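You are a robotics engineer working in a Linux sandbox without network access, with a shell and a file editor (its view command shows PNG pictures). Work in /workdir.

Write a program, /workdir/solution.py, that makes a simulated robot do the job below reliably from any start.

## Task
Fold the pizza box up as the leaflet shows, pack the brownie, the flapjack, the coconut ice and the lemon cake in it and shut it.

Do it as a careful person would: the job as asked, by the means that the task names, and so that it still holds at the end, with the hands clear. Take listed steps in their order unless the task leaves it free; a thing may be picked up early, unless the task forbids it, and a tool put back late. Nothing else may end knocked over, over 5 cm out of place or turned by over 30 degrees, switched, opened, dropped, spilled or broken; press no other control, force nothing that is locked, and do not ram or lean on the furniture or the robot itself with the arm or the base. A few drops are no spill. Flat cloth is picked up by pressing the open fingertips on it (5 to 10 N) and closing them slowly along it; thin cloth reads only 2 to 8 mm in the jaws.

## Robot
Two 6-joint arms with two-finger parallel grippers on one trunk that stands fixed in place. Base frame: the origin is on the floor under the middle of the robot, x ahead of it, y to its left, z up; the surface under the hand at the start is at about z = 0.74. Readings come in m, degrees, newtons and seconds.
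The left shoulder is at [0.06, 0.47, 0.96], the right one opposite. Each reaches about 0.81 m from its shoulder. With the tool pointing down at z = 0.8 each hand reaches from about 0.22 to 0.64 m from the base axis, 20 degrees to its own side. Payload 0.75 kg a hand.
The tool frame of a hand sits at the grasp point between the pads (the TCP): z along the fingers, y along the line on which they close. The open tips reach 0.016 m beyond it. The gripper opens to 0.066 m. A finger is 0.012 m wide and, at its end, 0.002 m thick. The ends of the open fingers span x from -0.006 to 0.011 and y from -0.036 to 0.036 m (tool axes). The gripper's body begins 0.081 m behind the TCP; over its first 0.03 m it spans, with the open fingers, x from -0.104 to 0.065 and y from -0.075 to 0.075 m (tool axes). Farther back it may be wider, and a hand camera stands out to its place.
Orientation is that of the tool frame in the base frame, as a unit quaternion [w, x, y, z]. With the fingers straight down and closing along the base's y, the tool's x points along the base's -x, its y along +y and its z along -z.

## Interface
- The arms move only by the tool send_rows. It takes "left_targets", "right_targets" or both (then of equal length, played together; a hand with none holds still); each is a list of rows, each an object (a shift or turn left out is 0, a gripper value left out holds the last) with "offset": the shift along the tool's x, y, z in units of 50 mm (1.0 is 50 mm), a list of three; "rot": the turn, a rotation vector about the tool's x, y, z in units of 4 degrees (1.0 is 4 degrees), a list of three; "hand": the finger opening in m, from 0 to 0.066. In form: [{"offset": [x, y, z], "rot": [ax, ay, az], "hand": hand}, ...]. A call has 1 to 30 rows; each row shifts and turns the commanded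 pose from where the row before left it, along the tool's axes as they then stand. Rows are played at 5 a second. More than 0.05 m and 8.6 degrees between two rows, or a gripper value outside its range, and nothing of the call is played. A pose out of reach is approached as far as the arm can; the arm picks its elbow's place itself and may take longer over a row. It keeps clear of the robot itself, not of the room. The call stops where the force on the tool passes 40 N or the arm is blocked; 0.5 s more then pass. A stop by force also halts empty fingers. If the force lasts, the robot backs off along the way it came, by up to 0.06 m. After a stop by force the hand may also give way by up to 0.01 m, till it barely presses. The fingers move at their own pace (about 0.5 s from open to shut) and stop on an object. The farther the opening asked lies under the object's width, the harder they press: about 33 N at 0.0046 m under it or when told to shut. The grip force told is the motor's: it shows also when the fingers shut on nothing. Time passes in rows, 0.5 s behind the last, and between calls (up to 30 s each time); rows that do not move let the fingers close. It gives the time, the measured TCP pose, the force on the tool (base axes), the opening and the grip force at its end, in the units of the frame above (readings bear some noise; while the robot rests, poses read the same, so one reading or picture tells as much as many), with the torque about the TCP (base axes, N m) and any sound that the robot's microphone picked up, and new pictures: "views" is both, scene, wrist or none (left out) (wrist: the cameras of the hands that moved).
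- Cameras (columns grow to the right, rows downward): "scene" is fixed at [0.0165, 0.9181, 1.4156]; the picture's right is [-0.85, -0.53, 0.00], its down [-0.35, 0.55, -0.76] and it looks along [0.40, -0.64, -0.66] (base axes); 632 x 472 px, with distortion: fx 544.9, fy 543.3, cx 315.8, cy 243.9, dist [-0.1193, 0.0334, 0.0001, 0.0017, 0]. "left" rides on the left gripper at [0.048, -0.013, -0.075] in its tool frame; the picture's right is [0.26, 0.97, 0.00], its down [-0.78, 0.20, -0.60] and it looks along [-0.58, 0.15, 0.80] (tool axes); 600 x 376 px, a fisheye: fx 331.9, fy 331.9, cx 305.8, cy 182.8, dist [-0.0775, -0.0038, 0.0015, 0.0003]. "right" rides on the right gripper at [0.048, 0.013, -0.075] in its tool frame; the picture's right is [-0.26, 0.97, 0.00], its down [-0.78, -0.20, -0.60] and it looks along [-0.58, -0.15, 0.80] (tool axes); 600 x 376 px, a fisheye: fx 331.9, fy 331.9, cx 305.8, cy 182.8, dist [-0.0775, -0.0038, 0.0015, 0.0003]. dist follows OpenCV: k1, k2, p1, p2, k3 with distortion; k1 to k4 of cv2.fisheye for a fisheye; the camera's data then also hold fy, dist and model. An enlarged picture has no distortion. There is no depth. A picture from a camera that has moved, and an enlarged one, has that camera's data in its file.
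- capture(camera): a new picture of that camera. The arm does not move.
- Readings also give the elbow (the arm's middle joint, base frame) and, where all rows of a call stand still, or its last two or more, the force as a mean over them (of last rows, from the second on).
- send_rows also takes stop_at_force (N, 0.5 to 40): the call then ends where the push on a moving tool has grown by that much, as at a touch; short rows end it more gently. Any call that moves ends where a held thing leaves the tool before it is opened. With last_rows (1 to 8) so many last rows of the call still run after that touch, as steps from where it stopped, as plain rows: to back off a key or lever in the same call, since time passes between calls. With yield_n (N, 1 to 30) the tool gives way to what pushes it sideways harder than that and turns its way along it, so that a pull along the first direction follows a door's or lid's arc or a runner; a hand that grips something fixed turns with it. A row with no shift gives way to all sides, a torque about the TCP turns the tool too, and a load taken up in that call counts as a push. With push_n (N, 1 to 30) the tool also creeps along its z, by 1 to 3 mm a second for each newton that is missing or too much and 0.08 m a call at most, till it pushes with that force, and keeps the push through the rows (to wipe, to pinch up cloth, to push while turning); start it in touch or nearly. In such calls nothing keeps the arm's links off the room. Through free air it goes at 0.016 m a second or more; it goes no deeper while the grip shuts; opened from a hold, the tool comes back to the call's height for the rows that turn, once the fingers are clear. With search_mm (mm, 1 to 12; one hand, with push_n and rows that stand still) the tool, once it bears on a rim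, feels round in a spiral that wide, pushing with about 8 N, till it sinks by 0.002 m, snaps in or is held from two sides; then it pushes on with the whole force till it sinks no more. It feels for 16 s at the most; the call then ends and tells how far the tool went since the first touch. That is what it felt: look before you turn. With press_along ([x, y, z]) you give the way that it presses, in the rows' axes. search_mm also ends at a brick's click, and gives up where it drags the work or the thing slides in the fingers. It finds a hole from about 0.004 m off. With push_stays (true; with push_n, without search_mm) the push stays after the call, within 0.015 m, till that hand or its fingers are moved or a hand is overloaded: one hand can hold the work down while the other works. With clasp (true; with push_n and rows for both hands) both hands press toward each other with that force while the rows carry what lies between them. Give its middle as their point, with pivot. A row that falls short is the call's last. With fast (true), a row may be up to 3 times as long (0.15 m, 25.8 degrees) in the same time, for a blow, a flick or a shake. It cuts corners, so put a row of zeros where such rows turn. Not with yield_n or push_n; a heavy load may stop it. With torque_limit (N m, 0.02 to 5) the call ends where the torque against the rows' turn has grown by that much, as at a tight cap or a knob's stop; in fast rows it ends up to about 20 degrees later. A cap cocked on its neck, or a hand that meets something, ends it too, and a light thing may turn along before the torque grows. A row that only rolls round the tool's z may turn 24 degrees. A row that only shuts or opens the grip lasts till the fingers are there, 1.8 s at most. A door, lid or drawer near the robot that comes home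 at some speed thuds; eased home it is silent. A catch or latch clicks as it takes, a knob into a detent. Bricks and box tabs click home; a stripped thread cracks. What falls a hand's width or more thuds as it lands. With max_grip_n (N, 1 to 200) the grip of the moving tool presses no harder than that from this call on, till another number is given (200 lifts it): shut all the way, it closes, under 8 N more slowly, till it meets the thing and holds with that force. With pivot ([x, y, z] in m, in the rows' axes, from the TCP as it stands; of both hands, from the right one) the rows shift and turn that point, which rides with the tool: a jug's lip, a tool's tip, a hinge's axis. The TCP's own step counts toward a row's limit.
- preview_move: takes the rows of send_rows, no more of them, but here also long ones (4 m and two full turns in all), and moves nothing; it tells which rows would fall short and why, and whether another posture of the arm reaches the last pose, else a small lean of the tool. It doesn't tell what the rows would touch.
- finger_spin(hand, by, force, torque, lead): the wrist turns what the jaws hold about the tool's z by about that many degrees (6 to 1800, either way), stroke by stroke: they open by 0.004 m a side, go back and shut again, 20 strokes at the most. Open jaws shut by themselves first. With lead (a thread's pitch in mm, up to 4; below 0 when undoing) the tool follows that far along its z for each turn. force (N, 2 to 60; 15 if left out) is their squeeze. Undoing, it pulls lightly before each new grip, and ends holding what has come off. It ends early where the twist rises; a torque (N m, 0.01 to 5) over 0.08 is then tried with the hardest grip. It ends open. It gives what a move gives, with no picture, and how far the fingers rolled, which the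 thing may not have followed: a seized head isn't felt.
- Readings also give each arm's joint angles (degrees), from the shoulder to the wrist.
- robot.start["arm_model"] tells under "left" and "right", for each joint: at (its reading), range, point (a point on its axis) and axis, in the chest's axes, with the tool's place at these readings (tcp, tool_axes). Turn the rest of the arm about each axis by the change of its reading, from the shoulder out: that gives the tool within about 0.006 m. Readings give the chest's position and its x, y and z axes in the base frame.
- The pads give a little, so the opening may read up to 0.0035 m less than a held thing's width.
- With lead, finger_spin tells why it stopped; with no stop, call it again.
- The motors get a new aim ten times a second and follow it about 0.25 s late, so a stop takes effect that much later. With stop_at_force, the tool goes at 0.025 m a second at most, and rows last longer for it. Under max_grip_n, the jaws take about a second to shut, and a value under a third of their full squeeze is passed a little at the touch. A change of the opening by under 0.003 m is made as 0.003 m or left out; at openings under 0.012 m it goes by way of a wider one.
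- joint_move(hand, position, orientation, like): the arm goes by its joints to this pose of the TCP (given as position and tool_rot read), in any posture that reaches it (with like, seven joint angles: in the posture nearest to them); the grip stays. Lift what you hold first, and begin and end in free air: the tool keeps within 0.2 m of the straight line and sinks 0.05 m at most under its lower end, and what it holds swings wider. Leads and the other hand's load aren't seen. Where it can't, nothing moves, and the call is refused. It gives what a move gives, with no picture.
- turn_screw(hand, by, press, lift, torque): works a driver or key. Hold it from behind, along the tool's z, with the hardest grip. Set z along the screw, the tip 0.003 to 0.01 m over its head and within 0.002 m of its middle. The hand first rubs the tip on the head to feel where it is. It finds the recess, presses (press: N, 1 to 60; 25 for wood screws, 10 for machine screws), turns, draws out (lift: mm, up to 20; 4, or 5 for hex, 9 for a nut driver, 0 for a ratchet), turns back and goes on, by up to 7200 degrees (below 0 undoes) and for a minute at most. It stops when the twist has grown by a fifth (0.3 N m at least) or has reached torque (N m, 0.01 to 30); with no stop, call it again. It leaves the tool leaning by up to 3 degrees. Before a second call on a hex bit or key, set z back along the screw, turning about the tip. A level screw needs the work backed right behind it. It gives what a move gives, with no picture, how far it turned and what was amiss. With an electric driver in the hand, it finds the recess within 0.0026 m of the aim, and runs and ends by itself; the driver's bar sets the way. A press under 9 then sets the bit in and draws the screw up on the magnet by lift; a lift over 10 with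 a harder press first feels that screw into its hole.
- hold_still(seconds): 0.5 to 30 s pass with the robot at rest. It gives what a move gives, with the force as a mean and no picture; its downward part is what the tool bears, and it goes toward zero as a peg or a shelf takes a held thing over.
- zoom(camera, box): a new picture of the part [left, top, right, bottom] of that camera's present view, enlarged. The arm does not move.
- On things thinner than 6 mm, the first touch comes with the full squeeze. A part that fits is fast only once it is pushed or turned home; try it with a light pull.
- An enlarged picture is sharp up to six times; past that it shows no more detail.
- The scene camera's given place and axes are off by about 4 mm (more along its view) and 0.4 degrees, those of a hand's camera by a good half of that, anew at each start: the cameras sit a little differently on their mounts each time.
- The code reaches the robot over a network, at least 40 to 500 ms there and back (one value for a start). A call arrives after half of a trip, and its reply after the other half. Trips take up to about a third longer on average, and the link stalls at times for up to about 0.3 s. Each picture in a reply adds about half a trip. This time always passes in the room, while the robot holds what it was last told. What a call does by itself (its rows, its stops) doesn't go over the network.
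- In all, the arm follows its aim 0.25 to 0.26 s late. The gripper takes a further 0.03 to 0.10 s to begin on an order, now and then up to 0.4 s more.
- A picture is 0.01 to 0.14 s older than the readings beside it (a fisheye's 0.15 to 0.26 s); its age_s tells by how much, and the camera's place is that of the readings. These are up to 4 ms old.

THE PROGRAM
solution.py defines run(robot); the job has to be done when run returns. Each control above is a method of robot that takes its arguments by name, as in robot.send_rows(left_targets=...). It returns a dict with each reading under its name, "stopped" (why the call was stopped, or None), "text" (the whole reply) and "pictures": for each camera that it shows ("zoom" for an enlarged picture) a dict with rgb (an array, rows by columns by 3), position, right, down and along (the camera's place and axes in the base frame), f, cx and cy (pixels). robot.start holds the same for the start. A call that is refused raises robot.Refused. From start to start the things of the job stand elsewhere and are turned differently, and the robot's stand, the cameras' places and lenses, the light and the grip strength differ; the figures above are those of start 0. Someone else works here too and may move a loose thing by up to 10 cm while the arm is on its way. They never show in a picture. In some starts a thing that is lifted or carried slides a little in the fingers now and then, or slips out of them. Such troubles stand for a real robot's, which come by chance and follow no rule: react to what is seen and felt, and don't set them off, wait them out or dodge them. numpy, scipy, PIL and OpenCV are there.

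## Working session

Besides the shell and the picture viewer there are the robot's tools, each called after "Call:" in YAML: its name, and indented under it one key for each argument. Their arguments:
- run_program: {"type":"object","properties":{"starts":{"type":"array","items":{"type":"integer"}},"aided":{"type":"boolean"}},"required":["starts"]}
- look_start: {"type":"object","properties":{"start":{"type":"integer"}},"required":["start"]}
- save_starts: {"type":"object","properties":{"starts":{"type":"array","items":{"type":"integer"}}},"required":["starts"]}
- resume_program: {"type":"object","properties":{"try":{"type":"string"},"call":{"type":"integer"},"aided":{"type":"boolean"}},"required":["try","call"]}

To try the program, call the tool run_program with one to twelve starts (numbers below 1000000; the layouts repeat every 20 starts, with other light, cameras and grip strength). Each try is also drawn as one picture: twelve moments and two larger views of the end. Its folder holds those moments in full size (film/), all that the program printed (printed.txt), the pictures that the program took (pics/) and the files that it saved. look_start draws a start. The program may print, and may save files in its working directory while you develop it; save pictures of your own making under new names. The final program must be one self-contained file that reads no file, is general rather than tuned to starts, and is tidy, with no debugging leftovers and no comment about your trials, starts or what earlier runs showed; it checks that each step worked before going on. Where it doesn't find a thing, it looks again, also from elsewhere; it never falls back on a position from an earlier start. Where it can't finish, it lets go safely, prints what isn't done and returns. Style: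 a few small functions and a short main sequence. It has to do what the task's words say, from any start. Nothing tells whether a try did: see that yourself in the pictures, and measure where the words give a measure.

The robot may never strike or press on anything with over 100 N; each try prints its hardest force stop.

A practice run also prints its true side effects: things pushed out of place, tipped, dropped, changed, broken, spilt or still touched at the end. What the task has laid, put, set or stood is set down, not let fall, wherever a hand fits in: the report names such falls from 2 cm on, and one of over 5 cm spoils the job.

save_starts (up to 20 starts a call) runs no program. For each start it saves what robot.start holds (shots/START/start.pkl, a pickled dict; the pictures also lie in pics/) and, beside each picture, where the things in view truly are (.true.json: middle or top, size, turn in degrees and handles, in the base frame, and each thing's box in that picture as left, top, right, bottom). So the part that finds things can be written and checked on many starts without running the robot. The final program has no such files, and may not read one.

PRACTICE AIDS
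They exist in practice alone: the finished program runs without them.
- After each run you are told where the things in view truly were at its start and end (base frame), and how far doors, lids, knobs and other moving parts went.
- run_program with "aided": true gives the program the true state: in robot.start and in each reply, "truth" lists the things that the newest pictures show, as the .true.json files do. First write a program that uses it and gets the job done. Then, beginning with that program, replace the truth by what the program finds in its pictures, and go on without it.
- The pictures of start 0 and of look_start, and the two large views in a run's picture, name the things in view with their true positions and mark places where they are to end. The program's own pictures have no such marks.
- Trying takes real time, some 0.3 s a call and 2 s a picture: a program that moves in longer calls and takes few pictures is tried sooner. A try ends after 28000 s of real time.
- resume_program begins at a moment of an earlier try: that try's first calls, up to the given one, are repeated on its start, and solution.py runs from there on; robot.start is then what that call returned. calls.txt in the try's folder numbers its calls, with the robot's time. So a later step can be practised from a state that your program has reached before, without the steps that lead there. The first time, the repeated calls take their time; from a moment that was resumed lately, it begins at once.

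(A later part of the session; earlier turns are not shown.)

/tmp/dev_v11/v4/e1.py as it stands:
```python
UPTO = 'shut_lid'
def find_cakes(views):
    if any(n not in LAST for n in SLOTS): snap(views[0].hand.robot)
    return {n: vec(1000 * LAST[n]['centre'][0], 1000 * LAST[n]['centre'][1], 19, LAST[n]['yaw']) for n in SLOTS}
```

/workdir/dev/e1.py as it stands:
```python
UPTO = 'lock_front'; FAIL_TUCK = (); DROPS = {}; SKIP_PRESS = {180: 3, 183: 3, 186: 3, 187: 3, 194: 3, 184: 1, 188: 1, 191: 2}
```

```bash
cd /workdir; S=fold_front ./sum.sh | cut -c1-600
```

```text
#180
 front: | r37 I=8 r60 I=29 r130 I=82 | r49 F=18(-6) r75 F=30 r95 F=53 @525
 lock_front: > [342,177,31] F=90 T=59 I=120 NS=88 nf=90 ff=90 STOP0 STOP0 STOP0 F=54 T=31 I=78 NS=80 nf=81 ff=82 STOPslip F=90 T=59 I=120 NS=88 nf=90 ff=90 STOP44 F=55 T=38(-6) I=75(+8) nf=83 ff=83 STOPslip F=90 T=60 I=119 nf=90 ff=90 click, click T=78 I=101 @668
#182
 front: | > [366,207,-8] r37 I=9 r42 r48 I=19 r67 r137 I=82 | r33 F=13 r48 r70 F=29 r96 F=55 I=71 @560
 lock_front: e-5,1,-1 > [330,176,32] F=90 T=56 I=121 nf=90 FS=88 ff=90 click, click T=78 I=101 NS=89 @612
#183
 front: | STOP40 r30 I=4 r56 I=28 r131 I=81 | r49 F=20(-4) r76 F=32 r97 F=55 I=72(+5) @521
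 lock_front: > [352,170,16] F=90 T=54 I=121 nf=90 FS=88 ff=90 STOP0 STOP0 STOP0 F=55 T=30 I=79 nf=83 ff=82 STOPslip F=90 T=59 I=120 nf=90 ff=90 click, click T=78 I=101 @603
#184
 front: | r37 I=10 r52 I=20 STOPslip STOPslip r76 I=35 ff=80(+16) STOPslip STOPslip r137 I=83 | r33 F=9 r44 F=19 r52 r65 F=26 r94 F=52 @520
 lock_front: > [351,177,17] STOPslip F=90 T=49(+8) I=122 nf=90 FS=87 ff=90 STOP0 click, click T=79 I=100 NS=89 @574
#186
 front: | r37 I=10 r44 I=22 r88 I=42 r146 I=93 | r33 F=13 r61 F=24 r86 F=39 r97 F=54 I=76 NS=75 @511
 lock_front: > [334,169,32] NS=83(-5) STOPslip F=90 T=50(+8) I=122 nf=90 FS=88 ff=90 STOP0 STOP0 STOP0 F=56 T=25(+4) I=88(-4) STOPslip F=90 T=53(+4) I=122 click, click T=79 I=100 @595
#187
 front: | r37 I=9 r43 r48 I=17 r66 r73 I=29 r139 I=83 | r33 F=10 r45 r51 F=22 r86 F=33 r94 F=52 @581
 lock_front: > [318,165,32] STOPslip F=90 T=60 I=120 nf=90 ff=90 STOP0 STOP0 STOP0 F=52 T=30 I=81(+6) nf=82 ff=82 STOPslip F=90 T=60 I=119 nf=90 ff=90 click, click T=78 I=101 NS=89 @662
#188
 front: | r37 I=12 r46 r59 I=26 r130 I=85 | r45 F=16(-6) r49 F=23 r74 F=36 r90 F=52 I=75 @504
 lock_front: > [363,180,14] F=90 T=58 I=120 nf=90 FS=88 ff=90 STOP0 click, click T=78 I=101 NS=89 @555
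#190
 front: | r23 [355,258,-6] r24 [353,271,-5] I=6 r58 I=26 r130 I=82 | r33 F=10 r44 F=17 r69 F=26 r96 F=54 I=68(+5) NS=74 FS=77 @574
 lock_front: > [354,178,31] FS=84 F=90 T=58 I=120 NS=88 nf=90 ff=90 click, click T=79 I=100 @626
#191
 front: | r37 I=10 STOPslip r52 I=24 r129 I=82 | r33 F=9(+4) r44 F=16 r51 STOP40 STOPslip r56 r63 r66 F=25 r88 F=36 r91 F=51 I=74 @579
 lock_front: > [338,170,32] F=90 T=42(+15) I=123 NS=87 nf=90 ff=90 STOP0 STOP0 click, click T=78 I=101 FS=89 @633
#193
 front: | r37 I=11 r59 I=26 STOP41 r85 [366,229,-1] I=49 r152 I=92 | r33 F=9 r43 F=20 r80 F=30 r97 F=49 I=75 @525
 lock_front: > [349,175,23] F=90 T=57 I=121 nf=90 ff=90 click, click T=78 I=101 NS=89 @577
#194
 front: | r37 I=10 r62 I=28 r143 I=83(-5) r171 T=10(-10) I=92(+9) | r49 F=20(-4) r66 r82 F=38 r94 F=54 I=75(+11) @537
 lock_front: > [345,176,22] STOPslip F=90 T=55 I=121 NS=88 nf=90 FS=88 ff=90 STOP0 STOP0 STOP0 F=56 T=27 I=84 nf=83 ff=83 STOPslip F=90 T=60 I=120 nf=90 ff=90 click, click T=78 I=101 @620
#196
 front: | r23 I=6 r32 ff=74(+4) r60 I=28 r130 I=82 | r45 F=18(-9) r68 F=28 ff=81 r95 F=54 I=72(+4) @527
 lock_front: > [330,166,31] STOPslip F=90 T=53(+4) I=121 nf=90 ff=90 click, click T=78 I=101 NS=89 @574
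```

```bash
cd /workdir && echo "UPTO = 'shut_lid'; FAIL_TUCK = (); DROPS = {}; SKIP_PRESS = {}" > dev/e1.py; ./mk.sh dbg e1; cp -r dev /tmp/dev_v12
```

```text
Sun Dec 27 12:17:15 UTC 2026
```

Call:
run_program:
  starts: [201,204,207,208,209,210,211,212,213,214,215,216]
  aided: true

```text
start 201: the program ran to its end; ended at 1759 s after 1006 calls; force stops 2, the hardest at 41 N; side effects: none; picture: runs/075_start201/film.png
truly, at the start (base frame, m): pizza box middle [0.352, 0.281, 0.741], turned -17.0 degrees; brownie middle [0.522, -0.01, 0.759], turned 0.0 degrees; pizza box inside top [0.353, 0.283, 0.743], turned -17.0 degrees; flapjack middle [0.436, -0.011, 0.759], turned 2.0 degrees; coconut ice middle [0.523, -0.11, 0.759], turned 4.0 degrees; lemon cake middle [0.437, -0.111, 0.759], turned 1.0 degrees; pizza box front wall middle [0.319, 0.169, 0.741], turned to -0.0 degrees (shut 90.0, open 0.0); pizza box wall top middle [0.31, 0.141, 0.741], turned to -0.0 degrees (shut 90.0, open 0.0); pizza box right side middle [0.46, 0.249, 0.741], turned to 0.0 degrees (shut 90.0, open 0.0); pizza box inner wall middle [0.302, 0.114, 0.741], turned to 0.0 degrees (shut 90.0, open 0.0); pizza box right front ear middle [0.426, 0.136, 0.741], turned to -0.0 degrees (shut 90.0, open 0.0); pizza box left side middle [0.245, 0.313, 0.741], turned to 0.0 degrees (shut 90.0, open 0.0); pizza box left front ear middle [0.211, 0.201, 0.741], turned to -0.0 degrees (shut 90.0, open 0.0); pizza box back wall middle [0.386, 0.393, 0.741], turned to -0.0 degrees (shut 90.0, open 0.0); pizza box right back ear middle [0.493, 0.361, 0.741], turned to 0.0 degrees (shut 90.0, open 0.0); pizza box left back ear middle [0.278, 0.425, 0.741],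 turned to 0.0 degrees (shut 90.0, open 0.0)
truly, at the end (base frame, m): pizza box middle [0.325, 0.094, 0.741], turned -29.0 degrees; feeding bottle middle [0.44, -0.58, 0.793], turned -90.0 degrees; feeding bottle middle [0.44, -0.67, 0.793], turned -110.0 degrees; pizza box back wall middle [0.371, 0.175, 0.767], turned to 87.6 degrees (shut 90.0, open 0.0); pizza box left lid wing middle [0.255, 0.138, 0.77], turned to 88.0 degrees (shut 90.0, open 0.0); pizza box left side middle [0.25, 0.136, 0.767], turned to 89.5 degrees (shut 90.0, open 0.0); pizza box lid middle [0.329, 0.1, 0.79], turned to 94.1 degrees (shut 90.0, open 0.0); feeding bottle middle [0.44, -0.76, 0.793], turned -70.0 degrees
truly, parts that move: pizza box front wall turns from 90 (shut) to 0 (open) degrees: -0 at the start, -0.7 to 90.9 on the way, 89.6 at the end; pizza box wall top turns from 90 (shut) to 0 (open) degrees: -0 at the start, -0.2 to 79.9 on the way, 76.3 at the end; pizza box right side turns from 90 (shut) to 0 (open) degrees: 0 at the start, 0 to 137.9 on the way, 89.5 at the end; pizza box inner wall turns from 90 (shut) to 0 (open) degrees: 0 at the start, -0.2 to 144.1 on the way, 102.7 at the end; pizza box right front ear turns from 90 (shut) to 0 (open) degrees: -0 at the start, -6.8 to 141.1 on the way, 89.6 at the end; pizza box left side turns from 90 (shut) to 0 (open) degrees: 0 at the start, 0 to 135.2 on the way, 89.5 at the end; pizza box left front ear turns from 90 (shut) to 0 (open) degrees: -0 at the start, -4.1 to 141.3 on the way, 89.6 at the end; pizza box back wall turns from 90 (shut) to 0 (open) degrees: -0 at the start, -0.9 to 90.7 on the way, 87.6 at the end

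start 204: the program ran to its end; ended at 1734 s after 1128 calls; force stops 0; side effects: none; picture: runs/075_start204/film.png
truly, at the start (base frame, m): pizza box middle [0.412, 0.158, 0.741], turned -8.0 degrees; brownie middle [0.534, -0.253, 0.759], turned -173.0 degrees; pizza box inside top [0.412, 0.159, 0.743], turned -8.0 degrees; flapjack middle [0.619, -0.243, 0.759], turned -172.0 degrees; coconut ice middle [0.522, -0.154, 0.759], turned -170.0 degrees; lemon cake middle [0.607, -0.143, 0.759], turned -173.0 degrees; square cake slab middle [0.57, -0.198, 0.744], turned -173.0 degrees; pizza box left front ear middle [0.284, 0.057, 0.741], turned to -0.0 degrees (shut 90.0, open 0.0); pizza box front wall middle [0.395, 0.041, 0.741], turned to -0.0 degrees (shut 90.0, open 0.0); pizza box wall top middle [0.391, 0.013, 0.741], turned to -0.0 degrees (shut 90.0, open 0.0); pizza box left side middle [0.301, 0.174, 0.741], turned to 0.0 degrees (shut 90.0, open 0.0); pizza box inner wall middle [0.387, -0.015, 0.741], turned to 0.0 degrees (shut 90.0, open 0.0); pizza box right front ear middle [0.506, 0.025, 0.741], turned to -0.0 degrees (shut 90.0, open 0.0); pizza box left back ear middle [0.318, 0.289, 0.741], turned to 0.0 degrees (shut 90.0, open 0.0); pizza box right side middle [0.523, 0.141, 0.741], turned to 0.0 degrees (shut 90.0, open 0.0); pizza box back wall middle [0.429, 0.274, 0.741], turned to -0.0 degrees (shut 90.0, open 0.0)
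truly, at the end (base frame, m): pizza box middle [0.324, -0.214, 0.741], turned -11.0 degrees; brownie middle [0.35, -0.247, 0.754], turned 169.0 degrees; pizza box inside top [0.324, -0.212, 0.743], turned -11.0 degrees; flapjack middle [0.287, -0.235, 0.754], turned 169.0 degrees; coconut ice middle [0.367, -0.185, 0.754], turned 170.0 degrees; lemon cake middle [0.299, -0.175, 0.754], turned -100.0 degrees; pizza box wall top middle [0.307, -0.3, 0.793], turned to 76.7 degrees (shut 90.0, open 0.0); pizza box front wall middle [0.307, -0.304, 0.767], turned to 89.6 degrees (shut 90.0, open 0.0); pizza box inner wall middle [0.308, -0.297, 0.769], turned to 102.3 degrees (shut 90.0, open 0.0); pizza box left side middle [0.239, -0.197, 0.767], turned to 89.7 degrees (shut 90.0, open 0.0); pizza box right side middle [0.409, -0.23, 0.767], turned to 88.6 degrees (shut 90.0, open 0.0); pizza box left back ear middle [0.283, -0.119, 0.767], turned to 96.3 degrees (shut 90.0, open 0.0); pizza box right back ear middle [0.397, -0.141, 0.768], turned to 97.2 degrees (shut 90.0, open 0.0); pizza box back wall middle [0.345, -0.103, 0.757], turned to 36.8 degrees (shut 90.0, open 0.0); pizza box lid flap middle [0.374, 0.048, 0.901], turned to 53.8 degrees (shut 90.0, open 0.0); pizza box left lid wing middle [0.279, -0.011, 0.844], turned to 91.2 degrees (shut 90.0, open 0.0)
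truly, parts that move: pizza box left front ear turns from 90 (shut) to 0 (open) degrees: -0 at the start, -8.4 to 142.1 on the way, 89.6 at the end; pizza box front wall turns from 90 (shut) to 0 (open) degrees: -0 at the start, -1.3 to 90.5 on the way, 89.6 at the end; pizza box wall top turns from 90 (shut) to 0 (open) degrees: -0 at the start, -0.2 to 79.6 on the way, 76.7 at the end; pizza box left side turns from 90 (shut) to 0 (open) degrees: 0 at the start, 0 to 138.7 on the way, 89.7 at the end; pizza box inner wall turns from 90 (shut) to 0 (open) degrees: 0 at the start, -0.6 to 154.8 on the way, 102.3 at the end; pizza box right front ear turns from 90 (shut) to 0 (open) degrees: -0 at the start, -4.7 to 140 on the way, 89.6 at the end; pizza box left back ear turns from 90 (shut) to 0 (open) degrees: 0 at the start, -8.4 to 162.8 on the way, 96.3 at the end; pizza box right side turns from 90 (shut) to 0 (open) degrees: 0 at the start, 0 to 136.8 on the way, 88.6 at the end

start 207: the program ran to its end; ended at 719 s after 453 calls; force stops 0; side effects: none; picture: runs/075_start207/film.png
truly, at the start (base frame, m): pizza box middle [0.321, 0.216, 0.741], turned 16.0 degrees; brownie middle [0.452, -0.176, 0.759], turned 170.0 degrees; pizza box inside top [0.321, 0.218, 0.743], turned 16.0 degrees; flapjack middle [0.537, -0.19, 0.759], turned 172.0 degrees; coconut ice middle [0.468, -0.077, 0.759], turned 174.0 degrees; lemon cake middle [0.553, -0.091, 0.759], turned 171.0 degrees; pizza box right side middle [0.429, 0.248, 0.741], turned to 0.0 degrees (shut 90.0, open 0.0); leaflet middle [0.6, 0.313, 0.873], turned -93.0 degrees; pizza box right front ear middle [0.462, 0.135, 0.741], turned to -0.0 degrees (shut 90.0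, open 0.0); pizza box front wall middle [0.354, 0.104, 0.741], turned to -0.0 degrees (shut 90.0, open 0.0); pizza box right back ear middle [0.396, 0.36, 0.741], turned to 0.0 degrees (shut 90.0, open 0.0); pizza box back wall middle [0.289, 0.329, 0.741], turned to -0.0 degrees (shut 90.0, open 0.0); pizza box wall top middle [0.362, 0.076, 0.741], turned to -0.0 degrees (shut 90.0, open 0.0); pizza box left side middle [0.214, 0.185, 0.741], turned to 0.0 degrees (shut 90.0, open 0.0); pizza box left front ear middle [0.247, 0.072, 0.741], turned to -0.0 degrees (shut 90.0, open 0.0); pizza box inner wall middle [0.37, 0.049, 0.741], turned to 0.0 degrees (shut 90.0, open 0.0)
truly, at the end (base frame, m): pizza box middle [0.382, 0.184, 0.742], turned -9.0 degrees; brownie middle [0.452, -0.176, 0.759], turned 170.0 degrees; flapjack middle [0.537, -0.19, 0.759], turned 172.0 degrees; coconut ice middle [0.468, -0.077, 0.759], turned 174.0 degrees; lemon cake middle [0.553, -0.091, 0.759], turned 171.0 degrees; pizza box left lid wing middle [0.322, 0.43, 0.754], turned to 39.7 degrees (shut 90.0, open 0.0); pizza box left back ear middle [0.309, 0.314, 0.766], turned to 0.2 degrees (shut 90.0, open 0.0); pizza box lid middle [0.418, 0.411, 0.741], turned to 0.0 degrees (shut 90.0, open 0.0); pizza box back wall middle [0.4, 0.3, 0.742], turned to -0.0 degrees (shut 90.0, open 0.0); pizza box left side middle [0.29, 0.199, 0.767], turned to 76.8 degrees (shut 90.0, open 0.0); pizza box lid flap middle [0.435, 0.517, 0.742], turned to 0.4 degrees (shut 90.0, open 0.0); pizza box right lid wing middle [0.501, 0.401, 0.761], turned to 85.0 degrees (shut 90.0, open 0.0); pizza box right back ear middle [0.492, 0.285, 0.766], turned to -1.0 degrees (shut 90.0, open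 0.0); feeding bottle middle [0.44, -0.68, 0.793], turned -90.0 degrees; leaflet middle [0.601, 0.313, 0.873], turned -93.0 degrees; pizza box right side middle [0.473, 0.17, 0.766], turned to 75.5 degrees (shut 90.0, open 0.0)
truly, parts that move: pizza box right side turns from 90 (shut) to 0 (open) degrees: 0 at the start, 0 to 135.2 on the way, 75.5 at the end; pizza box right front ear turns from 90 (shut) to 0 (open) degrees: -0 at the start, -1.5 to -0 on the way, -0.9 at the end; pizza box front wall turns from 90 (shut) to 0 (open) degrees: -0 at the start, -0 to 0.4 on the way, 0.1 at the end; pizza box right back ear turns from 90 (shut) to 0 (open) degrees: 0 at the start, -1.5 to 0.1 on the way, -1 at the end; pizza box back wall turns from 90 (shut) to 0 (open) degrees: -0 at the start, -0.2 to 0.2 on the way, -0 at the end; pizza box wall top turns from 90 (shut) to 0 (open) degrees: -0 at the start, -0.1 to -0 on the way, -0.1 at the end; pizza box left side turns from 90 (shut) to 0 (open) degrees: 0 at the start, 0 to 130 on the way, 76.8 at the end; pizza box left front ear turns from 90 (shut) to 0 (open) degrees: -0 at the start, -0 to 0.2 on the way, 0.1 at the end

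start 208: the program ran to its end; ended at 1713 s after 991 calls; force stops 0; side effects: none; picture: runs/075_start208/film.png
truly, at the start (base frame, m): pizza box middle [0.421, 0.142, 0.741], turned 13.0 degrees; brownie middle [0.452, -0.242, 0.759], turned 157.0 degrees; pizza box inside top [0.421, 0.144, 0.743], turned 13.0 degrees; flapjack middle [0.531, -0.275, 0.759], turned 158.0 degrees; coconut ice middle [0.49, -0.15, 0.759], turned 161.0 degrees; lemon cake middle [0.57, -0.183, 0.759], turned 157.0 degrees; square cake slab middle [0.511, -0.212, 0.744], turned 157.0 degrees; pizza box left side middle [0.312, 0.116, 0.741], turned to 0.0 degrees (shut 90.0, open 0.0); pizza box left front ear middle [0.339, 0.002, 0.741], turned to -0.0 degrees (shut 90.0, open 0.0); pizza box front wall middle [0.448, 0.028, 0.741], turned to -0.0 degrees (shut 90.0, open 0.0); pizza box wall top middle [0.454, 0.0, 0.741], turned to -0.0 degrees (shut 90.0, open 0.0); pizza box left back ear middle [0.286, 0.23, 0.741], turned to 0.0 degrees (shut 90.0, open 0.0); pizza box inner wall middle [0.461, -0.028, 0.741], turned to 0.0 degrees (shut 90.0, open 0.0); pizza box back wall middle [0.395, 0.256, 0.741], turned to -0.0 degrees (shut 90.0, open 0.0); pizza box right side middle [0.531, 0.167, 0.741], turned to 0.0 degrees (shut 90.0, open 0.0); pizza box right front ear middle [0.557, 0.053, 0.741], turned to -0.0 degrees (shut 90.0, open 0.0)
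truly, at the end (base frame, m): pizza box middle [0.354, 0.022, 0.741], turned -1.0 degrees; pizza box inside top [0.354, 0.023, 0.743], turned -1.0 degrees; square cake slab middle [0.511, -0.212, 0.744], turned 157.0 degrees; pizza box wall top middle [0.353, -0.067, 0.793], turned to 75.7 degrees (shut 90.0, open 0.0); pizza box front wall middle [0.353, -0.07, 0.767], turned to 89.6 degrees (shut 90.0, open 0.0); pizza box inner wall middle [0.353, -0.063, 0.769], turned to 103.2 degrees (shut 90.0, open 0.0); pizza box back wall middle [0.356, 0.114, 0.767], turned to 87.6 degrees (shut 90.0, open 0.0); pizza box lid flap middle [0.353, -0.059, 0.768], turned to 86.4 degrees (shut 90.0, open 0.0)
truly, parts that move: pizza box left side turns from 90 (shut) to 0 (open) degrees: 0 at the start, 0 to 136.6 on the way, 89.4 at the end; pizza box left front ear turns from 90 (shut) to 0 (open) degrees: -0 at the start, -4.2 to 141.9 on the way, 89.6 at the end; pizza box front wall turns from 90 (shut) to 0 (open) degrees: -0 at the start, -1.4 to 90.8 on the way, 89.6 at the end; pizza box wall top turns from 90 (shut) to 0 (open) degrees: -0 at the start, -0.2 to 79.8 on the way, 75.7 at the end; pizza box left back ear turns from 90 (shut) to 0 (open) degrees: 0 at the start, -4.2 to 163.5 on the way, 89.7 at the end; pizza box inner wall turns from 90 (shut) to 0 (open) degrees: 0 at the start, -0.4 to 147.8 on the way, 103.2 at the end; pizza box back wall turns from 90 (shut) to 0 (open) degrees: -0 at the start, -0.7 to 90.7 on the way, 87.6 at the end; pizza box right side turns from 90 (shut) to 0 (open) degrees: 0 at the start, 0 to 143.2 on the way, 89.4 at the end

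start 209: the program ran to its end; ended at 1741 s after 1073 calls; force stops 0; side effects: none; picture: runs/075_start209/film.png
truly, at the start (base frame, m): pizza box middle [0.35, 0.13, 0.741], turned -1.0 degrees; brownie middle [0.331, -0.233, 0.759], turned 129.0 degrees; pizza box inside top [0.35, 0.132, 0.743], turned -1.0 degrees; flapjack middle [0.385, -0.299, 0.759], turned 130.0 degrees; coconut ice middle [0.408, -0.169, 0.759], turned 133.0 degrees; lemon cake middle [0.463, -0.236, 0.759], turned 130.0 degrees; square cake slab middle [0.397, -0.234, 0.744], turned 129.0 degrees; pizza box left front ear middle [0.235, 0.015, 0.741], turned to -0.0 degrees (shut 90.0, open 0.0); pizza box front wall middle [0.347, 0.013, 0.741], turned to -0.0 degrees (shut 90.0, open 0.0); pizza box left side middle [0.238, 0.133, 0.741], turned to 0.0 degrees (shut 90.0, open 0.0); pizza box wall top middle [0.346, -0.016, 0.741], turned to -0.0 degrees (shut 90.0, open 0.0); pizza box inner wall middle [0.346, -0.045, 0.741], turned to 0.0 degrees (shut 90.0, open 0.0); pizza box right front ear middle [0.459, 0.01, 0.741], turned to -0.0 degrees (shut 90.0, open 0.0); pizza box left back ear middle [0.24, 0.249, 0.741], turned to 0.0 degrees (shut 90.0, open 0.0); pizza box right side middle [0.462, 0.127, 0.741], turned to 0.0 degrees (shut 90.0, open 0.0); pizza box back wall middle [0.352, 0.247, 0.741], turned to -0.0 degrees (shut 90.0, open 0.0)
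truly, at the end (base frame, m): pizza box middle [0.316, 0.046, 0.741], turned -1.0 degrees; pizza box inside top [0.316, 0.048, 0.743], turned -1.0 degrees; square cake slab middle [0.397, -0.234, 0.744], turned 129.0 degrees; feeding bottle middle [0.44, -0.68, 0.793], turned -90.0 degrees; pizza box back wall middle [0.316, 0.139, 0.767], turned to 87.9 degrees (shut 90.0, open 0.0); pizza box wall top middle [0.315, -0.042, 0.793], turned to 77.1 degrees (shut 90.0, open 0.0); pizza box front wall middle [0.315, -0.046, 0.767], turned to 89.6 degrees (shut 90.0, open 0.0); pizza box inner wall middle [0.315, -0.039, 0.769], turned to 101.9 degrees (shut 90.0, open 0.0); pizza box lid middle [0.316, 0.053, 0.79], turned to 93.8 degrees (shut 90.0, open 0.0); feeding bottle middle [0.44, -0.77, 0.793], turned -110.0 degrees; pizza box left lid wing middle [0.233, 0.051, 0.77], turned to 89.1 degrees (shut 90.0, open 0.0); pizza box left side middle [0.229, 0.047, 0.767], turned to 89.5 degrees (shut 90.0, open 0.0)
truly, parts that move: pizza box left front ear turns from 90 (shut) to 0 (open) degrees: -0 at the start, -2.9 to 142.4 on the way, 89.6 at the end; pizza box front wall turns from 90 (shut) to 0 (open) degrees: -0 at the start, -2.3 to 93.1 on the way, 89.6 at the end; pizza box left side turns from 90 (shut) to 0 (open) degrees: 0 at the start, 0 to 132.9 on the way, 89.5 at the end; pizza box wall top turns from 90 (shut) to 0 (open) degrees: -0 at the start, -0.2 to 80.8 on the way, 77.1 at the end; pizza box inner wall turns from 90 (shut) to 0 (open) degrees: 0 at the start, -0.3 to 149.2 on the way, 101.9 at the end; pizza box right front ear turns from 90 (shut) to 0 (open) degrees: -0 at the start, -3.3 to 140.6 on the way, 89.6 at the end; pizza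 box left back ear turns from 90 (shut) to 0 (open) degrees: 0 at the start, -0.9 to 163.1 on the way, 91.5 at the end; pizza box right side turns from 90 (shut) to 0 (open) degrees: 0 at the start, 0 to 136.2 on the way, 89.5 at the end

start 210: the program ran to its end; ended at 1564 s after 968 calls; force stops 1, the hardest at 40 N; side effects: none; picture: runs/075_start210/film.png
truly, at the start (base frame, m): pizza box middle [0.377, 0.116, 0.741], turned 21.0 degrees; brownie middle [0.372, -0.147, 0.759], turned 108.0 degrees; pizza box inside top [0.377, 0.118, 0.743], turned 21.0 degrees; flapjack middle [0.4, -0.229, 0.759], turned 110.0 degrees; coconut ice middle [0.467, -0.115, 0.759], turned 112.0 degrees; lemon cake middle [0.494, -0.197, 0.759], turned 109.0 degrees; pizza box left side middle [0.273, 0.076, 0.741], turned to 0.0 degrees (shut 90.0, open 0.0); pizza box front wall middle [0.42, 0.007, 0.741], turned to -0.0 degrees (shut 90.0, open 0.0); pizza box left front ear middle [0.315, -0.034, 0.741], turned to -0.0 degrees (shut 90.0, open 0.0); pizza box wall top middle [0.43, -0.02, 0.741], turned to -0.0 degrees (shut 90.0, open 0.0); pizza box back wall middle [0.335, 0.226, 0.741], turned to -0.0 degrees (shut 90.0, open 0.0); pizza box left back ear middle [0.23, 0.185, 0.741], turned to 0.0 degrees (shut 90.0, open 0.0); pizza box inner wall middle [0.44, -0.046, 0.741], turned to 0.0 degrees (shut 90.0, open 0.0); pizza box right side middle [0.482, 0.157, 0.741], turned to 0.0 degrees (shut 90.0, open 0.0); square cake slab middle [0.433, -0.172, 0.744], turned 108.0 degrees; pizza box right front ear middle [0.524, 0.047, 0.741], turned to -0.0 degrees (shut 90.0, open 0.0)
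truly, at the end (base frame, m): pizza box middle [0.313, 0.04, 0.741], turned -1.0 degrees; pizza box inside top [0.313, 0.041, 0.743], turned -1.0 degrees; feeding bottle middle [0.44, -0.68, 0.793], turned -90.0 degrees; square cake slab middle [0.433, -0.172, 0.744], turned 108.0 degrees; pizza box back wall middle [0.314, 0.132, 0.767], turned to 87.8 degrees (shut 90.0, open 0.0); pizza box wall top middle [0.312, -0.049, 0.793], turned to 76.5 degrees (shut 90.0, open 0.0); pizza box front wall middle [0.312, -0.052, 0.767], turned to 89.6 degrees (shut 90.0, open 0.0); pizza box inner wall middle [0.312, -0.045, 0.769], turned to 102.5 degrees (shut 90.0, open 0.0); pizza box lid flap middle [0.312, -0.041, 0.765], turned to 85.5 degrees (shut 90.0, open 0.0); feeding bottle middle [0.44, -0.77, 0.793], turned -110.0 degrees; pizza box lid middle [0.313, 0.047, 0.789], turned to 94.3 degrees (shut 90.0, open 0.0)
truly, parts that move: pizza box left side turns from 90 (shut) to 0 (open) degrees: 0 at the start, 0 to 136.6 on the way, 89.6 at the end; pizza box front wall turns from 90 (shut) to 0 (open) degrees: -0 at the start, -1.2 to 92.3 on the way, 89.6 at the end; pizza box left front ear turns from 90 (shut) to 0 (open) degrees: -0 at the start, -4.8 to 142.2 on the way, 89.6 at the end; pizza box wall top turns from 90 (shut) to 0 (open) degrees: -0 at the start, -0.3 to 79.9 on the way, 76.5 at the end; pizza box back wall turns from 90 (shut) to 0 (open) degrees: -0 at the start, -0.5 to 90.7 on the way, 87.8 at the end; pizza box left back ear turns from 90 (shut) to 0 (open) degrees: 0 at the start, -4.8 to 163.5 on the way, 90.3 at the end; pizza box inner wall turns from 90 (shut) to 0 (open) degrees: 0 at the start, -0.4 to 144.7 on the way, 102.5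 at the end; pizza box right side turns from 90 (shut) to 0 (open) degrees: 0 at the start, 0 to 137.5 on the way, 89.6 at the end

start 211: the program ran to its end; ended at 1711 s after 1036 calls; force stops 0; side effects: none; picture: runs/075_start211/film.png
truly, at the start (base frame, m): pizza box middle [0.268, 0.173, 0.741], turned 6.0 degrees; brownie middle [0.41, -0.233, 0.759], turned -35.0 degrees; pizza box inside top [0.268, 0.174, 0.743], turned 6.0 degrees; flapjack middle [0.34, -0.184, 0.759], turned -34.0 degrees; coconut ice middle [0.353, -0.315, 0.759], turned -31.0 degrees; lemon cake middle [0.283, -0.266, 0.759], turned -35.0 degrees; pizza box right front ear middle [0.391, 0.067, 0.741], turned to -0.0 degrees (shut 90.0, open 0.0); pizza box front wall middle [0.279, 0.056, 0.741], turned to -0.0 degrees (shut 90.0, open 0.0); pizza box wall top middle [0.282, 0.027, 0.741], turned to -0.0 degrees (shut 90.0, open 0.0); pizza box inner wall middle [0.285, -0.001, 0.741], turned to -0.0 degrees (shut 90.0, open 0.0); pizza box right side middle [0.38, 0.184, 0.741], turned to 0.0 degrees (shut 90.0, open 0.0); pizza box left front ear middle [0.168, 0.045, 0.741], turned to -0.0 degrees (shut 90.0, open 0.0); square cake slab middle [0.347, -0.25, 0.744], turned -35.0 degrees; pizza box left side middle [0.156, 0.162, 0.741], turned to 0.0 degrees (shut 90.0, open 0.0); pizza box right back ear middle [0.368, 0.3, 0.741], turned to 0.0 degrees (shut 90.0, open 0.0); pizza box back wall middle [0.257, 0.289, 0.741], turned to -0.0 degrees (shut 90.0, open 0.0)
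truly, at the end (base frame, m): pizza box middle [0.314, 0.057, 0.741], turned -1.0 degrees; square cake slab middle [0.346, -0.25, 0.744], turned -35.0 degrees; pizza box back wall middle [0.316, 0.149, 0.767], turned to 87.6 degrees (shut 90.0, open 0.0); feeding bottle middle [0.44, -0.73, 0.793], turned -90.0 degrees; pizza box wall top middle [0.313, -0.032, 0.793], turned to 75.5 degrees (shut 90.0, open 0.0); pizza box lid middle [0.314, 0.064, 0.79], turned to 93.8 degrees (shut 90.0, open 0.0); pizza box front wall middle [0.313, -0.035, 0.767], turned to 89.7 degrees (shut 90.0, open 0.0); pizza box inner wall middle [0.313, -0.028, 0.769], turned to 103.7 degrees (shut 90.0, open 0.0); pizza box left lid wing middle [0.233, 0.062, 0.77], turned to 90.7 degrees (shut 90.0, open 0.0); pizza box left side middle [0.228, 0.058, 0.767], turned to 89.5 degrees (shut 90.0, open 0.0)
truly, parts that move: pizza box right front ear turns from 90 (shut) to 0 (open) degrees: -0 at the start, -18.3 to 141.7 on the way, 89.6 at the end; pizza box front wall turns from 90 (shut) to 0 (open) degrees: -0 at the start, -1.4 to 94.5 on the way, 89.7 at the end; pizza box wall top turns from 90 (shut) to 0 (open) degrees: -0 at the start, -0.2 to 79.8 on the way, 75.5 at the end; pizza box inner wall turns from 90 (shut) to 0 (open) degrees: -0 at the start, -0.3 to 147.6 on the way, 103.7 at the end; pizza box right side turns from 90 (shut) to 0 (open) degrees: 0 at the start, 0 to 142.7 on the way, 89.5 at the end; pizza box left front ear turns from 90 (shut) to 0 (open) degrees: -0 at the start, -1.9 to 141.1 on the way, 89.6 at the end; pizza box left side turns from 90 (shut) to 0 (open) degrees: 0 at the start, 0 to 132.2 on the way, 89.5 at the end; pizza box right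 back ear turns from 90 (shut) to 0 (open) degrees: 0 at the start, -18.3 to 163.3 on the way, 89.7 at the end

start 212: the program ran to its end; ended at 1755 s after 1072 calls; force stops 1, the hardest at 41 N; side effects: none; picture: runs/075_start212/film.png
truly, at the start (base frame, m): pizza box middle [0.294, 0.282, 0.741], turned 30.0 degrees; brownie middle [0.269, -0.095, 0.759], turned 129.0 degrees; pizza box inside top [0.293, 0.284, 0.743], turned 30.0 degrees; flapjack middle [0.324, -0.161, 0.759], turned 131.0 degrees; coconut ice middle [0.346, -0.031, 0.759], turned 133.0 degrees; lemon cake middle [0.401, -0.097, 0.759], turned 130.0 degrees; square cake slab middle [0.335, -0.096, 0.744], turned 130.0 degrees; pizza box front wall middle [0.353, 0.181, 0.741], turned to -0.0 degrees (shut 90.0, open 0.0); pizza box wall top middle [0.367, 0.156, 0.741], turned to -0.0 degrees (shut 90.0, open 0.0); pizza box inner wall middle [0.382, 0.131, 0.741], turned to -0.0 degrees (shut 90.0, open 0.0); pizza box right front ear middle [0.45, 0.237, 0.741], turned to -0.0 degrees (shut 90.0, open 0.0); pizza box right side middle [0.391, 0.338, 0.741], turned to -0.0 degrees (shut 90.0, open 0.0); pizza box left front ear middle [0.256, 0.124, 0.741], turned to -0.0 degrees (shut 90.0, open 0.0); pizza box left side middle [0.197, 0.226, 0.741], turned to 0.0 degrees (shut 90.0, open 0.0); pizza box back wall middle [0.235, 0.383, 0.741], turned to -0.0 degrees (shut 90.0, open 0.0); pizza box right back ear middle [0.332, 0.439, 0.741], turned to 0.0 degrees (shut 90.0, open 0.0)
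truly, at the end (base frame, m): pizza box middle [0.277, 0.113, 0.741], turned 6.0 degrees; pizza box inside top [0.277, 0.115, 0.743], turned 6.0 degrees; feeding bottle middle [0.44, -0.58, 0.793], turned -90.0 degrees; pizza box back wall middle [0.268, 0.206, 0.767], turned to 87.8 degrees (shut 90.0, open 0.0); feeding bottle middle [0.44, -0.67, 0.793], turned -110.0 degrees; pizza box lid middle [0.277, 0.12, 0.79], turned to 94.0 degrees (shut 90.0, open 0.0); square cake slab middle [0.335, -0.096, 0.744], turned 130.0 degrees; pizza box right lid wing middle [0.359, 0.126, 0.77], turned to 88.6 degrees (shut 90.0, open 0.0); pizza box right side middle [0.364, 0.122, 0.767], turned to 89.6 degrees (shut 90.0, open 0.0); pizza box left lid wing middle [0.195, 0.109, 0.77], turned to 89.2 degrees (shut 90.0, open 0.0); pizza box left side middle [0.191, 0.104, 0.767], turned to 89.6 degrees (shut 90.0, open 0.0); feeding bottle middle [0.44, -0.76, 0.793], turned -70.0 degrees; leaflet middle [0.674, 0.336, 0.873], turned -83.0 degrees; pizza box wall top middle [0.287, 0.025, 0.793], turned to 77.0 degrees (shut 90.0, open 0.0)
truly, parts that move: pizza box front wall turns from 90 (shut) to 0 (open) degrees: -0 at the start, -1.1 to 92.7 on the way, 89.6 at the end; pizza box wall top turns from 90 (shut) to 0 (open) degrees: -0 at the start, -0.3 to 80.1 on the way, 77 at the end; pizza box inner wall turns from 90 (shut) to 0 (open) degrees: -0 at the start, -0.5 to 145.4 on the way, 102 at the end; pizza box right front ear turns from 90 (shut) to 0 (open) degrees: -0 at the start, -8.1 to 140.3 on the way, 89.6 at the end; pizza box right side turns from 90 (shut) to 0 (open) degrees: -0 at the start, -0 to 139.1 on the way, 89.6 at the end; pizza box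 left front ear turns from 90 (shut) to 0 (open) degrees: -0 at the start, -3.5 to 141 on the way, 89.6 at the end; pizza box left side turns from 90 (shut) to 0 (open) degrees: 0 at the start, 0 to 136.8 on the way, 89.6 at the end; pizza box back wall turns from 90 (shut) to 0 (open) degrees: -0 at the start, -0.9 to 90.7 on the way, 87.8 at the end

start 213: the program ran to its end; ended at 1881 s after 1128 calls; force stops 0; side effects: pz brownie was dropped, not set down; brownie was let fall 9 cm into its place; picture: runs/075_start213/film.png
truly, at the start (base frame, m): pizza box middle [0.369, 0.204, 0.741], turned -5.0 degrees; brownie middle [0.419, -0.168, 0.759], turned -9.0 degrees; pizza box inside top [0.369, 0.206, 0.743], turned -5.0 degrees; flapjack middle [0.334, -0.155, 0.759], turned -8.0 degrees; coconut ice middle [0.403, -0.267, 0.759], turned -6.0 degrees; lemon cake middle [0.318, -0.253, 0.759], turned -9.0 degrees; square cake slab middle [0.369, -0.211, 0.744], turned -9.0 degrees; pizza box front wall middle [0.359, 0.087, 0.741], turned to -0.0 degrees (shut 90.0, open 0.0); pizza box wall top middle [0.357, 0.058, 0.741], turned to -0.0 degrees (shut 90.0, open 0.0); pizza box left front ear middle [0.247, 0.097, 0.741], turned to -0.0 degrees (shut 90.0, open 0.0); pizza box left side middle [0.257, 0.214, 0.741], turned to 0.0 degrees (shut 90.0, open 0.0); pizza box inner wall middle [0.354, 0.03, 0.741], turned to 0.0 degrees (shut 90.0, open 0.0); pizza box right front ear middle [0.471, 0.077, 0.741], turned to -0.0 degrees (shut 90.0, open 0.0); pizza box right side middle [0.481, 0.194, 0.741], turned to 0.0 degrees (shut 90.0, open 0.0); pizza box back wall middle [0.379, 0.321, 0.741], turned to -0.0 degrees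 (shut 90.0, open 0.0); pizza box left back ear middle [0.268, 0.33, 0.741], turned to 0.0 degrees (shut 90.0, open 0.0)
truly, at the end (base frame, m): pizza box middle [0.324, 0.053, 0.741], turned -10.0 degrees; square cake slab middle [0.369, -0.211, 0.744], turned -9.0 degrees; pizza box back wall middle [0.34, 0.144, 0.767], turned to 87.6 degrees (shut 90.0, open 0.0); feeding bottle middle [0.49, -0.68, 0.793], turned -90.0 degrees; pizza box wall top middle [0.309, -0.035, 0.793], turned to 77.0 degrees (shut 90.0, open 0.0); pizza box lid middle [0.325, 0.059, 0.791], turned to 93.4 degrees (shut 90.0, open 0.0); pizza box left lid wing middle [0.244, 0.07, 0.771], turned to 90.9 degrees (shut 90.0, open 0.0); pizza box front wall middle [0.309, -0.038, 0.767], turned to 89.6 degrees (shut 90.0, open 0.0); pizza box left side middle [0.239, 0.067, 0.767], turned to 89.4 degrees (shut 90.0, open 0.0); pizza box inner wall middle [0.31, -0.031, 0.769], turned to 102.0 degrees (shut 90.0, open 0.0); leaflet middle [0.67, 0.287, 0.873], turned -84.0 degrees
truly, parts that move: pizza box front wall turns from 90 (shut) to 0 (open) degrees: -0 at the start, -1.2 to 95.4 on the way, 89.6 at the end; pizza box wall top turns from 90 (shut) to 0 (open) degrees: -0 at the start, -0.2 to 79.9 on the way, 77 at the end; pizza box left front ear turns from 90 (shut) to 0 (open) degrees: -0 at the start, -5.7 to 141.3 on the way, 89.6 at the end; pizza box left side turns from 90 (shut) to 0 (open) degrees: 0 at the start, 0 to 137.5 on the way, 89.4 at the end; pizza box inner wall turns from 90 (shut) to 0 (open) degrees: 0 at the start, -0.5 to 146 on the way, 102 at the end; pizza box right front ear turns from 90 (shut) to 0 (open) degrees: -0 at the start, -3.7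 to 141.4 on the way, 89.6 at the end; pizza box right side turns from 90 (shut) to 0 (open) degrees: 0 at the start, 0 to 136.3 on the way, 89.4 at the end; pizza box back wall turns from 90 (shut) to 0 (open) degrees: -0 at the start, -1.4 to 90.7 on the way, 87.6 at the end

start 214: the program ran to its end; ended at 1613 s after 1006 calls; force stops 0; side effects: none; picture: runs/075_start214/film.png
truly, at the start (base frame, m): pizza box middle [0.38, 0.279, 0.741], turned 8.0 degrees; brownie middle [0.574, -0.059, 0.759], turned -20.0 degrees; pizza box inside top [0.38, 0.281, 0.743], turned 8.0 degrees; flapjack middle [0.493, -0.029, 0.759], turned -19.0 degrees; coconut ice middle [0.54, -0.153, 0.759], turned -16.0 degrees; lemon cake middle [0.459, -0.123, 0.759], turned -20.0 degrees; pizza box right side middle [0.491, 0.295, 0.741], turned to 0.0 degrees (shut 90.0, open 0.0); pizza box front wall middle [0.397, 0.163, 0.741], turned to -0.0 degrees (shut 90.0, open 0.0); pizza box right front ear middle [0.508, 0.179, 0.741], turned to -0.0 degrees (shut 90.0, open 0.0); pizza box wall top middle [0.401, 0.135, 0.741], turned to -0.0 degrees (shut 90.0, open 0.0); leaflet middle [0.655, 0.358, 0.873], turned -94.0 degrees; pizza box back wall middle [0.364, 0.395, 0.741], turned to -0.0 degrees (shut 90.0, open 0.0); pizza box inner wall middle [0.405, 0.106, 0.741], turned to 0.0 degrees (shut 90.0, open 0.0); pizza box right back ear middle [0.475, 0.411, 0.741], turned to 0.0 degrees (shut 90.0, open 0.0); pizza box left side middle [0.269, 0.263, 0.741], turned to 0.0 degrees (shut 90.0, open 0.0); pizza box left front ear middle [0.286, 0.147, 0.741], turned to -0.0 degrees (shut 90.0, open 0.0)
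truly, at the end (base frame, m): pizza box middle [0.326, 0.045, 0.741], turned -10.0 degrees; pizza box inside top [0.327, 0.047, 0.743], turned -10.0 degrees; feeding bottle middle [0.49, -0.63, 0.793], turned -90.0 degrees; pizza box back wall middle [0.342, 0.137, 0.767], turned to 87.9 degrees (shut 90.0, open 0.0); pizza box wall top middle [0.312, -0.042, 0.793], turned to 76.6 degrees (shut 90.0, open 0.0); feeding bottle middle [0.49, -0.72, 0.793], turned -110.0 degrees; pizza box front wall middle [0.311, -0.045, 0.767], turned to 89.6 degrees (shut 90.0, open 0.0); leaflet middle [0.655, 0.358, 0.873], turned -94.0 degrees; pizza box inner wall middle [0.312, -0.038, 0.769], turned to 102.7 degrees (shut 90.0, open 0.0); pizza box lid middle [0.327, 0.052, 0.79], turned to 93.6 degrees (shut 90.0, open 0.0); pizza box left lid wing middle [0.246, 0.063, 0.77], turned to 89.0 degrees (shut 90.0, open 0.0); pizza box left side middle [0.241, 0.06, 0.767], turned to 89.6 degrees (shut 90.0, open 0.0)
truly, parts that move: pizza box right side turns from 90 (shut) to 0 (open) degrees: 0 at the start, 0 to 134.4 on the way, 89.5 at the end; pizza box front wall turns from 90 (shut) to 0 (open) degrees: -0 at the start, -0.8 to 92.1 on the way, 89.6 at the end; pizza box right front ear turns from 90 (shut) to 0 (open) degrees: -0 at the start, -3.7 to 140.8 on the way, 89.6 at the end; pizza box wall top turns from 90 (shut) to 0 (open) degrees: -0 at the start, -0.7 to 79.5 on the way, 76.6 at the end; pizza box back wall turns from 90 (shut) to 0 (open) degrees: -0 at the start, -0.5 to 90.7 on the way, 87.9 at the end; pizza box inner wall turns from 90 (shut) to 0 (open) degrees: 0 at the start, -0.4 to 143.4 on the way, 102.7 at the end; pizza box right back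 ear turns from 90 (shut) to 0 (open) degrees: 0 at the start, -2.8 to 164.5 on the way, 92.2 at the end; pizza box left side turns from 90 (shut) to 0 (open) degrees: 0 at the start, 0 to 137.5 on the way, 89.6 at the end

start 215: the program ran to its end; ended at 1789 s after 1065 calls; force stops 4, the hardest at 50 N; side effects: none; picture: runs/075_start215/film.png
truly, at the start (base frame, m): pizza box middle [0.295, 0.323, 0.741], turned -2.0 degrees; brownie middle [0.407, -0.15, 0.759], turned -137.0 degrees; pizza box inside top [0.295, 0.325, 0.743], turned -2.0 degrees; flapjack middle [0.469, -0.091, 0.759], turned -136.0 degrees; coconut ice middle [0.338, -0.077, 0.759], turned -133.0 degrees; lemon cake middle [0.401, -0.018, 0.759], turned -137.0 degrees; pizza box right side middle [0.407, 0.32, 0.741], turned to 0.0 degrees (shut 90.0, open 0.0); pizza box right back ear middle [0.41, 0.437, 0.741], turned to 0.0 degrees (shut 90.0, open 0.0); pizza box back wall middle [0.298, 0.44, 0.741], turned to -0.0 degrees (shut 90.0, open 0.0); pizza box right front ear middle [0.404, 0.203, 0.741], turned to -0.0 degrees (shut 90.0, open 0.0); pizza box front wall middle [0.292, 0.206, 0.741], turned to -0.0 degrees (shut 90.0, open 0.0); leaflet middle [0.628, 0.344, 0.873], turned -98.0 degrees; pizza box wall top middle [0.291, 0.177, 0.741], turned to -0.0 degrees (shut 90.0, open 0.0); pizza box left side middle [0.183, 0.326, 0.741], turned to 0.0 degrees (shut 90.0, open 0.0); pizza box inner wall middle [0.29, 0.149, 0.741], turned to 0.0 degrees (shut 90.0, open 0.0); pizza box right lid wing middle [0.403, 0.553, 0.741], turned to 0.0 degrees (shut 90.0, open 0.0)
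truly, at the end (base frame, m): pizza box middle [0.365, 0.129, 0.741], turned 0.0 degrees; brownie middle [0.337, 0.111, 0.754], turned 179.0 degrees; pizza box inside top [0.365, 0.13, 0.743], turned 0.0 degrees; flapjack middle [0.403, 0.106, 0.754], turned 178.0 degrees; coconut ice middle [0.334, 0.174, 0.754], turned 89.0 degrees; lemon cake middle [0.401, 0.168, 0.754], turned 0.0 degrees; pizza box lid flap middle [0.363, 0.334, 0.946], turned to 51.9 degrees (shut 90.0, open 0.0); pizza box left lid wing middle [0.276, 0.285, 0.864], turned to 72.0 degrees (shut 90.0, open 0.0); pizza box lid middle [0.364, 0.3, 0.851], turned to 18.6 degrees (shut 90.0, open 0.0); pizza box right lid wing middle [0.447, 0.285, 0.864], turned to 87.0 degrees (shut 90.0, open 0.0); feeding bottle middle [0.44, -0.58, 0.793], turned -90.0 degrees; pizza box left back ear middle [0.305, 0.213, 0.768], turned to 97.8 degrees (shut 90.0, open 0.0); pizza box back wall middle [0.364, 0.239, 0.759], turned to 42.2 degrees (shut 90.0, open 0.0); pizza box right back ear middle [0.422, 0.213, 0.767], turned to 98.0 degrees (shut 90.0, open 0.0); feeding bottle middle [0.44, -0.67, 0.793], turned -110.0 degrees; pizza box left side middle [0.277, 0.128, 0.767], turned to 88.3 degrees (shut 90.0, open 0.0)
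truly, parts that move: pizza box right side turns from 90 (shut) to 0 (open) degrees: 0 at the start, 0 to 139.1 on the way, 89.7 at the end; pizza box right back ear turns from 90 (shut) to 0 (open) degrees: 0 at the start, -9.4 to 163.2 on the way, 98 at the end; pizza box back wall turns from 90 (shut) to 0 (open) degrees: -0 at the start, -0.9 to 90.9 on the way, 42.2 at the end; pizza box right front ear turns from 90 (shut) to 0 (open) degrees: -0 at the start, -9.4 to 138.6 on the way, 89.6 at the end; pizza box front wall turns from 90 (shut) to 0 (open) degrees: -0 at the start, -1.1 to 92.4 on the way, 89.7 at the end; pizza box wall top turns from 90 (shut) to 0 (open) degrees: -0 at the start, -0.3 to 79.7 on the way, 72.7 at the end; pizza box left side turns from 90 (shut) to 0 (open) degrees: 0 at the start, 0 to 140.6 on the way, 88.3 at the end; pizza box inner wall turns from 90 (shut) to 0 (open) degrees: 0 at the start, -0.1 to 146.1 on the way, 104.8 at the end

start 216: the program ran to its end; ended at 1092 s after 582 calls; force stops 0; side effects: none; picture: runs/075_start216/film.png
truly, at the start (base frame, m): pizza box middle [0.255, 0.065, 0.741], turned -6.0 degrees; brownie middle [0.355, -0.319, 0.759], turned -131.0 degrees; pizza box inside top [0.255, 0.067, 0.743], turned -6.0 degrees; flapjack middle [0.411, -0.254, 0.759], turned -130.0 degrees; coconut ice middle [0.279, -0.254, 0.759], turned -127.0 degrees; lemon cake middle [0.336, -0.188, 0.759], turned -131.0 degrees; pizza box front wall middle [0.242, -0.051, 0.741], turned to -0.0 degrees (shut 90.0, open 0.0); pizza box wall top middle [0.239, -0.08, 0.741], turned to -0.0 degrees (shut 90.0, open 0.0); pizza box right front ear middle [0.354, -0.063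, 0.741], turned to -0.0 degrees (shut 90.0, open 0.0); pizza box inner wall middle [0.236, -0.108, 0.741], turned to 0.0 degrees (shut 90.0, open 0.0); pizza box right side middle [0.366, 0.053, 0.741], turned to 0.0 degrees (shut 90.0, open 0.0); pizza box left side middle [0.143, 0.078, 0.741], turned to -0.0 degrees (shut 90.0, open 0.0); pizza box back wall middle [0.267, 0.182, 0.741], turned to -0.0 degrees (shut 90.0, open 0.0); pizza box right back ear middle [0.379, 0.169, 0.741], turned to 0.0 degrees (shut 90.0, open 0.0); square cake slab middle [0.345, -0.254, 0.744], turned -131.0 degrees; pizza box left back ear middle [0.156, 0.194, 0.741], turned to 0.0 degrees (shut 90.0, open 0.0)
truly, at the end (base frame, m): pizza box middle [0.402, 0.101, 0.742], turned 8.0 degrees; brownie middle [0.355, -0.319, 0.759], turned -131.0 degrees; pizza box inside top [0.401, 0.103, 0.743], turned 8.0 degrees; flapjack middle [0.411, -0.254, 0.759], turned -130.0 degrees; coconut ice middle [0.279, -0.254, 0.759], turned -127.0 degrees; lemon cake middle [0.336, -0.188, 0.759], turned -131.0 degrees; pizza box lid flap middle [0.355, 0.425, 0.759], turned to 58.5 degrees (shut 90.0, open 0.0); square cake slab middle [0.345, -0.254, 0.744], turned -131.0 degrees; pizza box left lid wing middle [0.287, 0.32, 0.761], turned to 90.8 degrees (shut 90.0, open 0.0); pizza box lid middle [0.369, 0.328, 0.741], turned to 0.0 degrees (shut 90.0, open 0.0); pizza box right lid wing middle [0.451, 0.344, 0.761], turned to 85.3 degrees (shut 90.0, open 0.0); pizza box left back ear middle [0.296, 0.204, 0.767], turned to -0.2 degrees (shut 90.0, open 0.0); pizza box back wall middle [0.385, 0.217, 0.742], turned to -0.0 degrees (shut 90.0, open 0.0); pizza box right back ear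 middle [0.474, 0.23, 0.767], turned to -0.4 degrees (shut 90.0, open 0.0); leaflet middle [0.597, 0.265, 0.873], turned -83.0 degrees; feeding bottle middle [0.44, -0.73, 0.793], turned -90.0 degrees
truly, parts that move: pizza box front wall turns from 90 (shut) to 0 (open) degrees: -0 at the start, -0 to 0.5 on the way, 0.3 at the end; pizza box wall top turns from 90 (shut) to 0 (open) degrees: -0 at the start, -0.1 to -0 on the way, -0.1 at the end; pizza box right front ear turns from 90 (shut) to 0 (open) degrees: -0 at the start, -11.8 to -0 on the way, -0.4 at the end; pizza box inner wall turns from 90 (shut) to 0 (open) degrees: 0 at the start, 0 to 0 on the way, -0 at the end; pizza box right side turns from 90 (shut) to 0 (open) degrees: 0 at the start, 0 to 140.3 on the way, 82.7 at the end; pizza box left side turns from 90 (shut) to 0 (open) degrees: -0 at the start, -0 to 138.2 on the way, 82 at the end; pizza box back wall turns from 90 (shut) to 0 (open) degrees: -0 at the start, -0.4 to 0.3 on the way, -0 at the end; pizza box right back ear turns from 90 (shut) to 0 (open) degrees: 0 at the start, -11.8 to 0.1 on the way, -0.4 at the end
```

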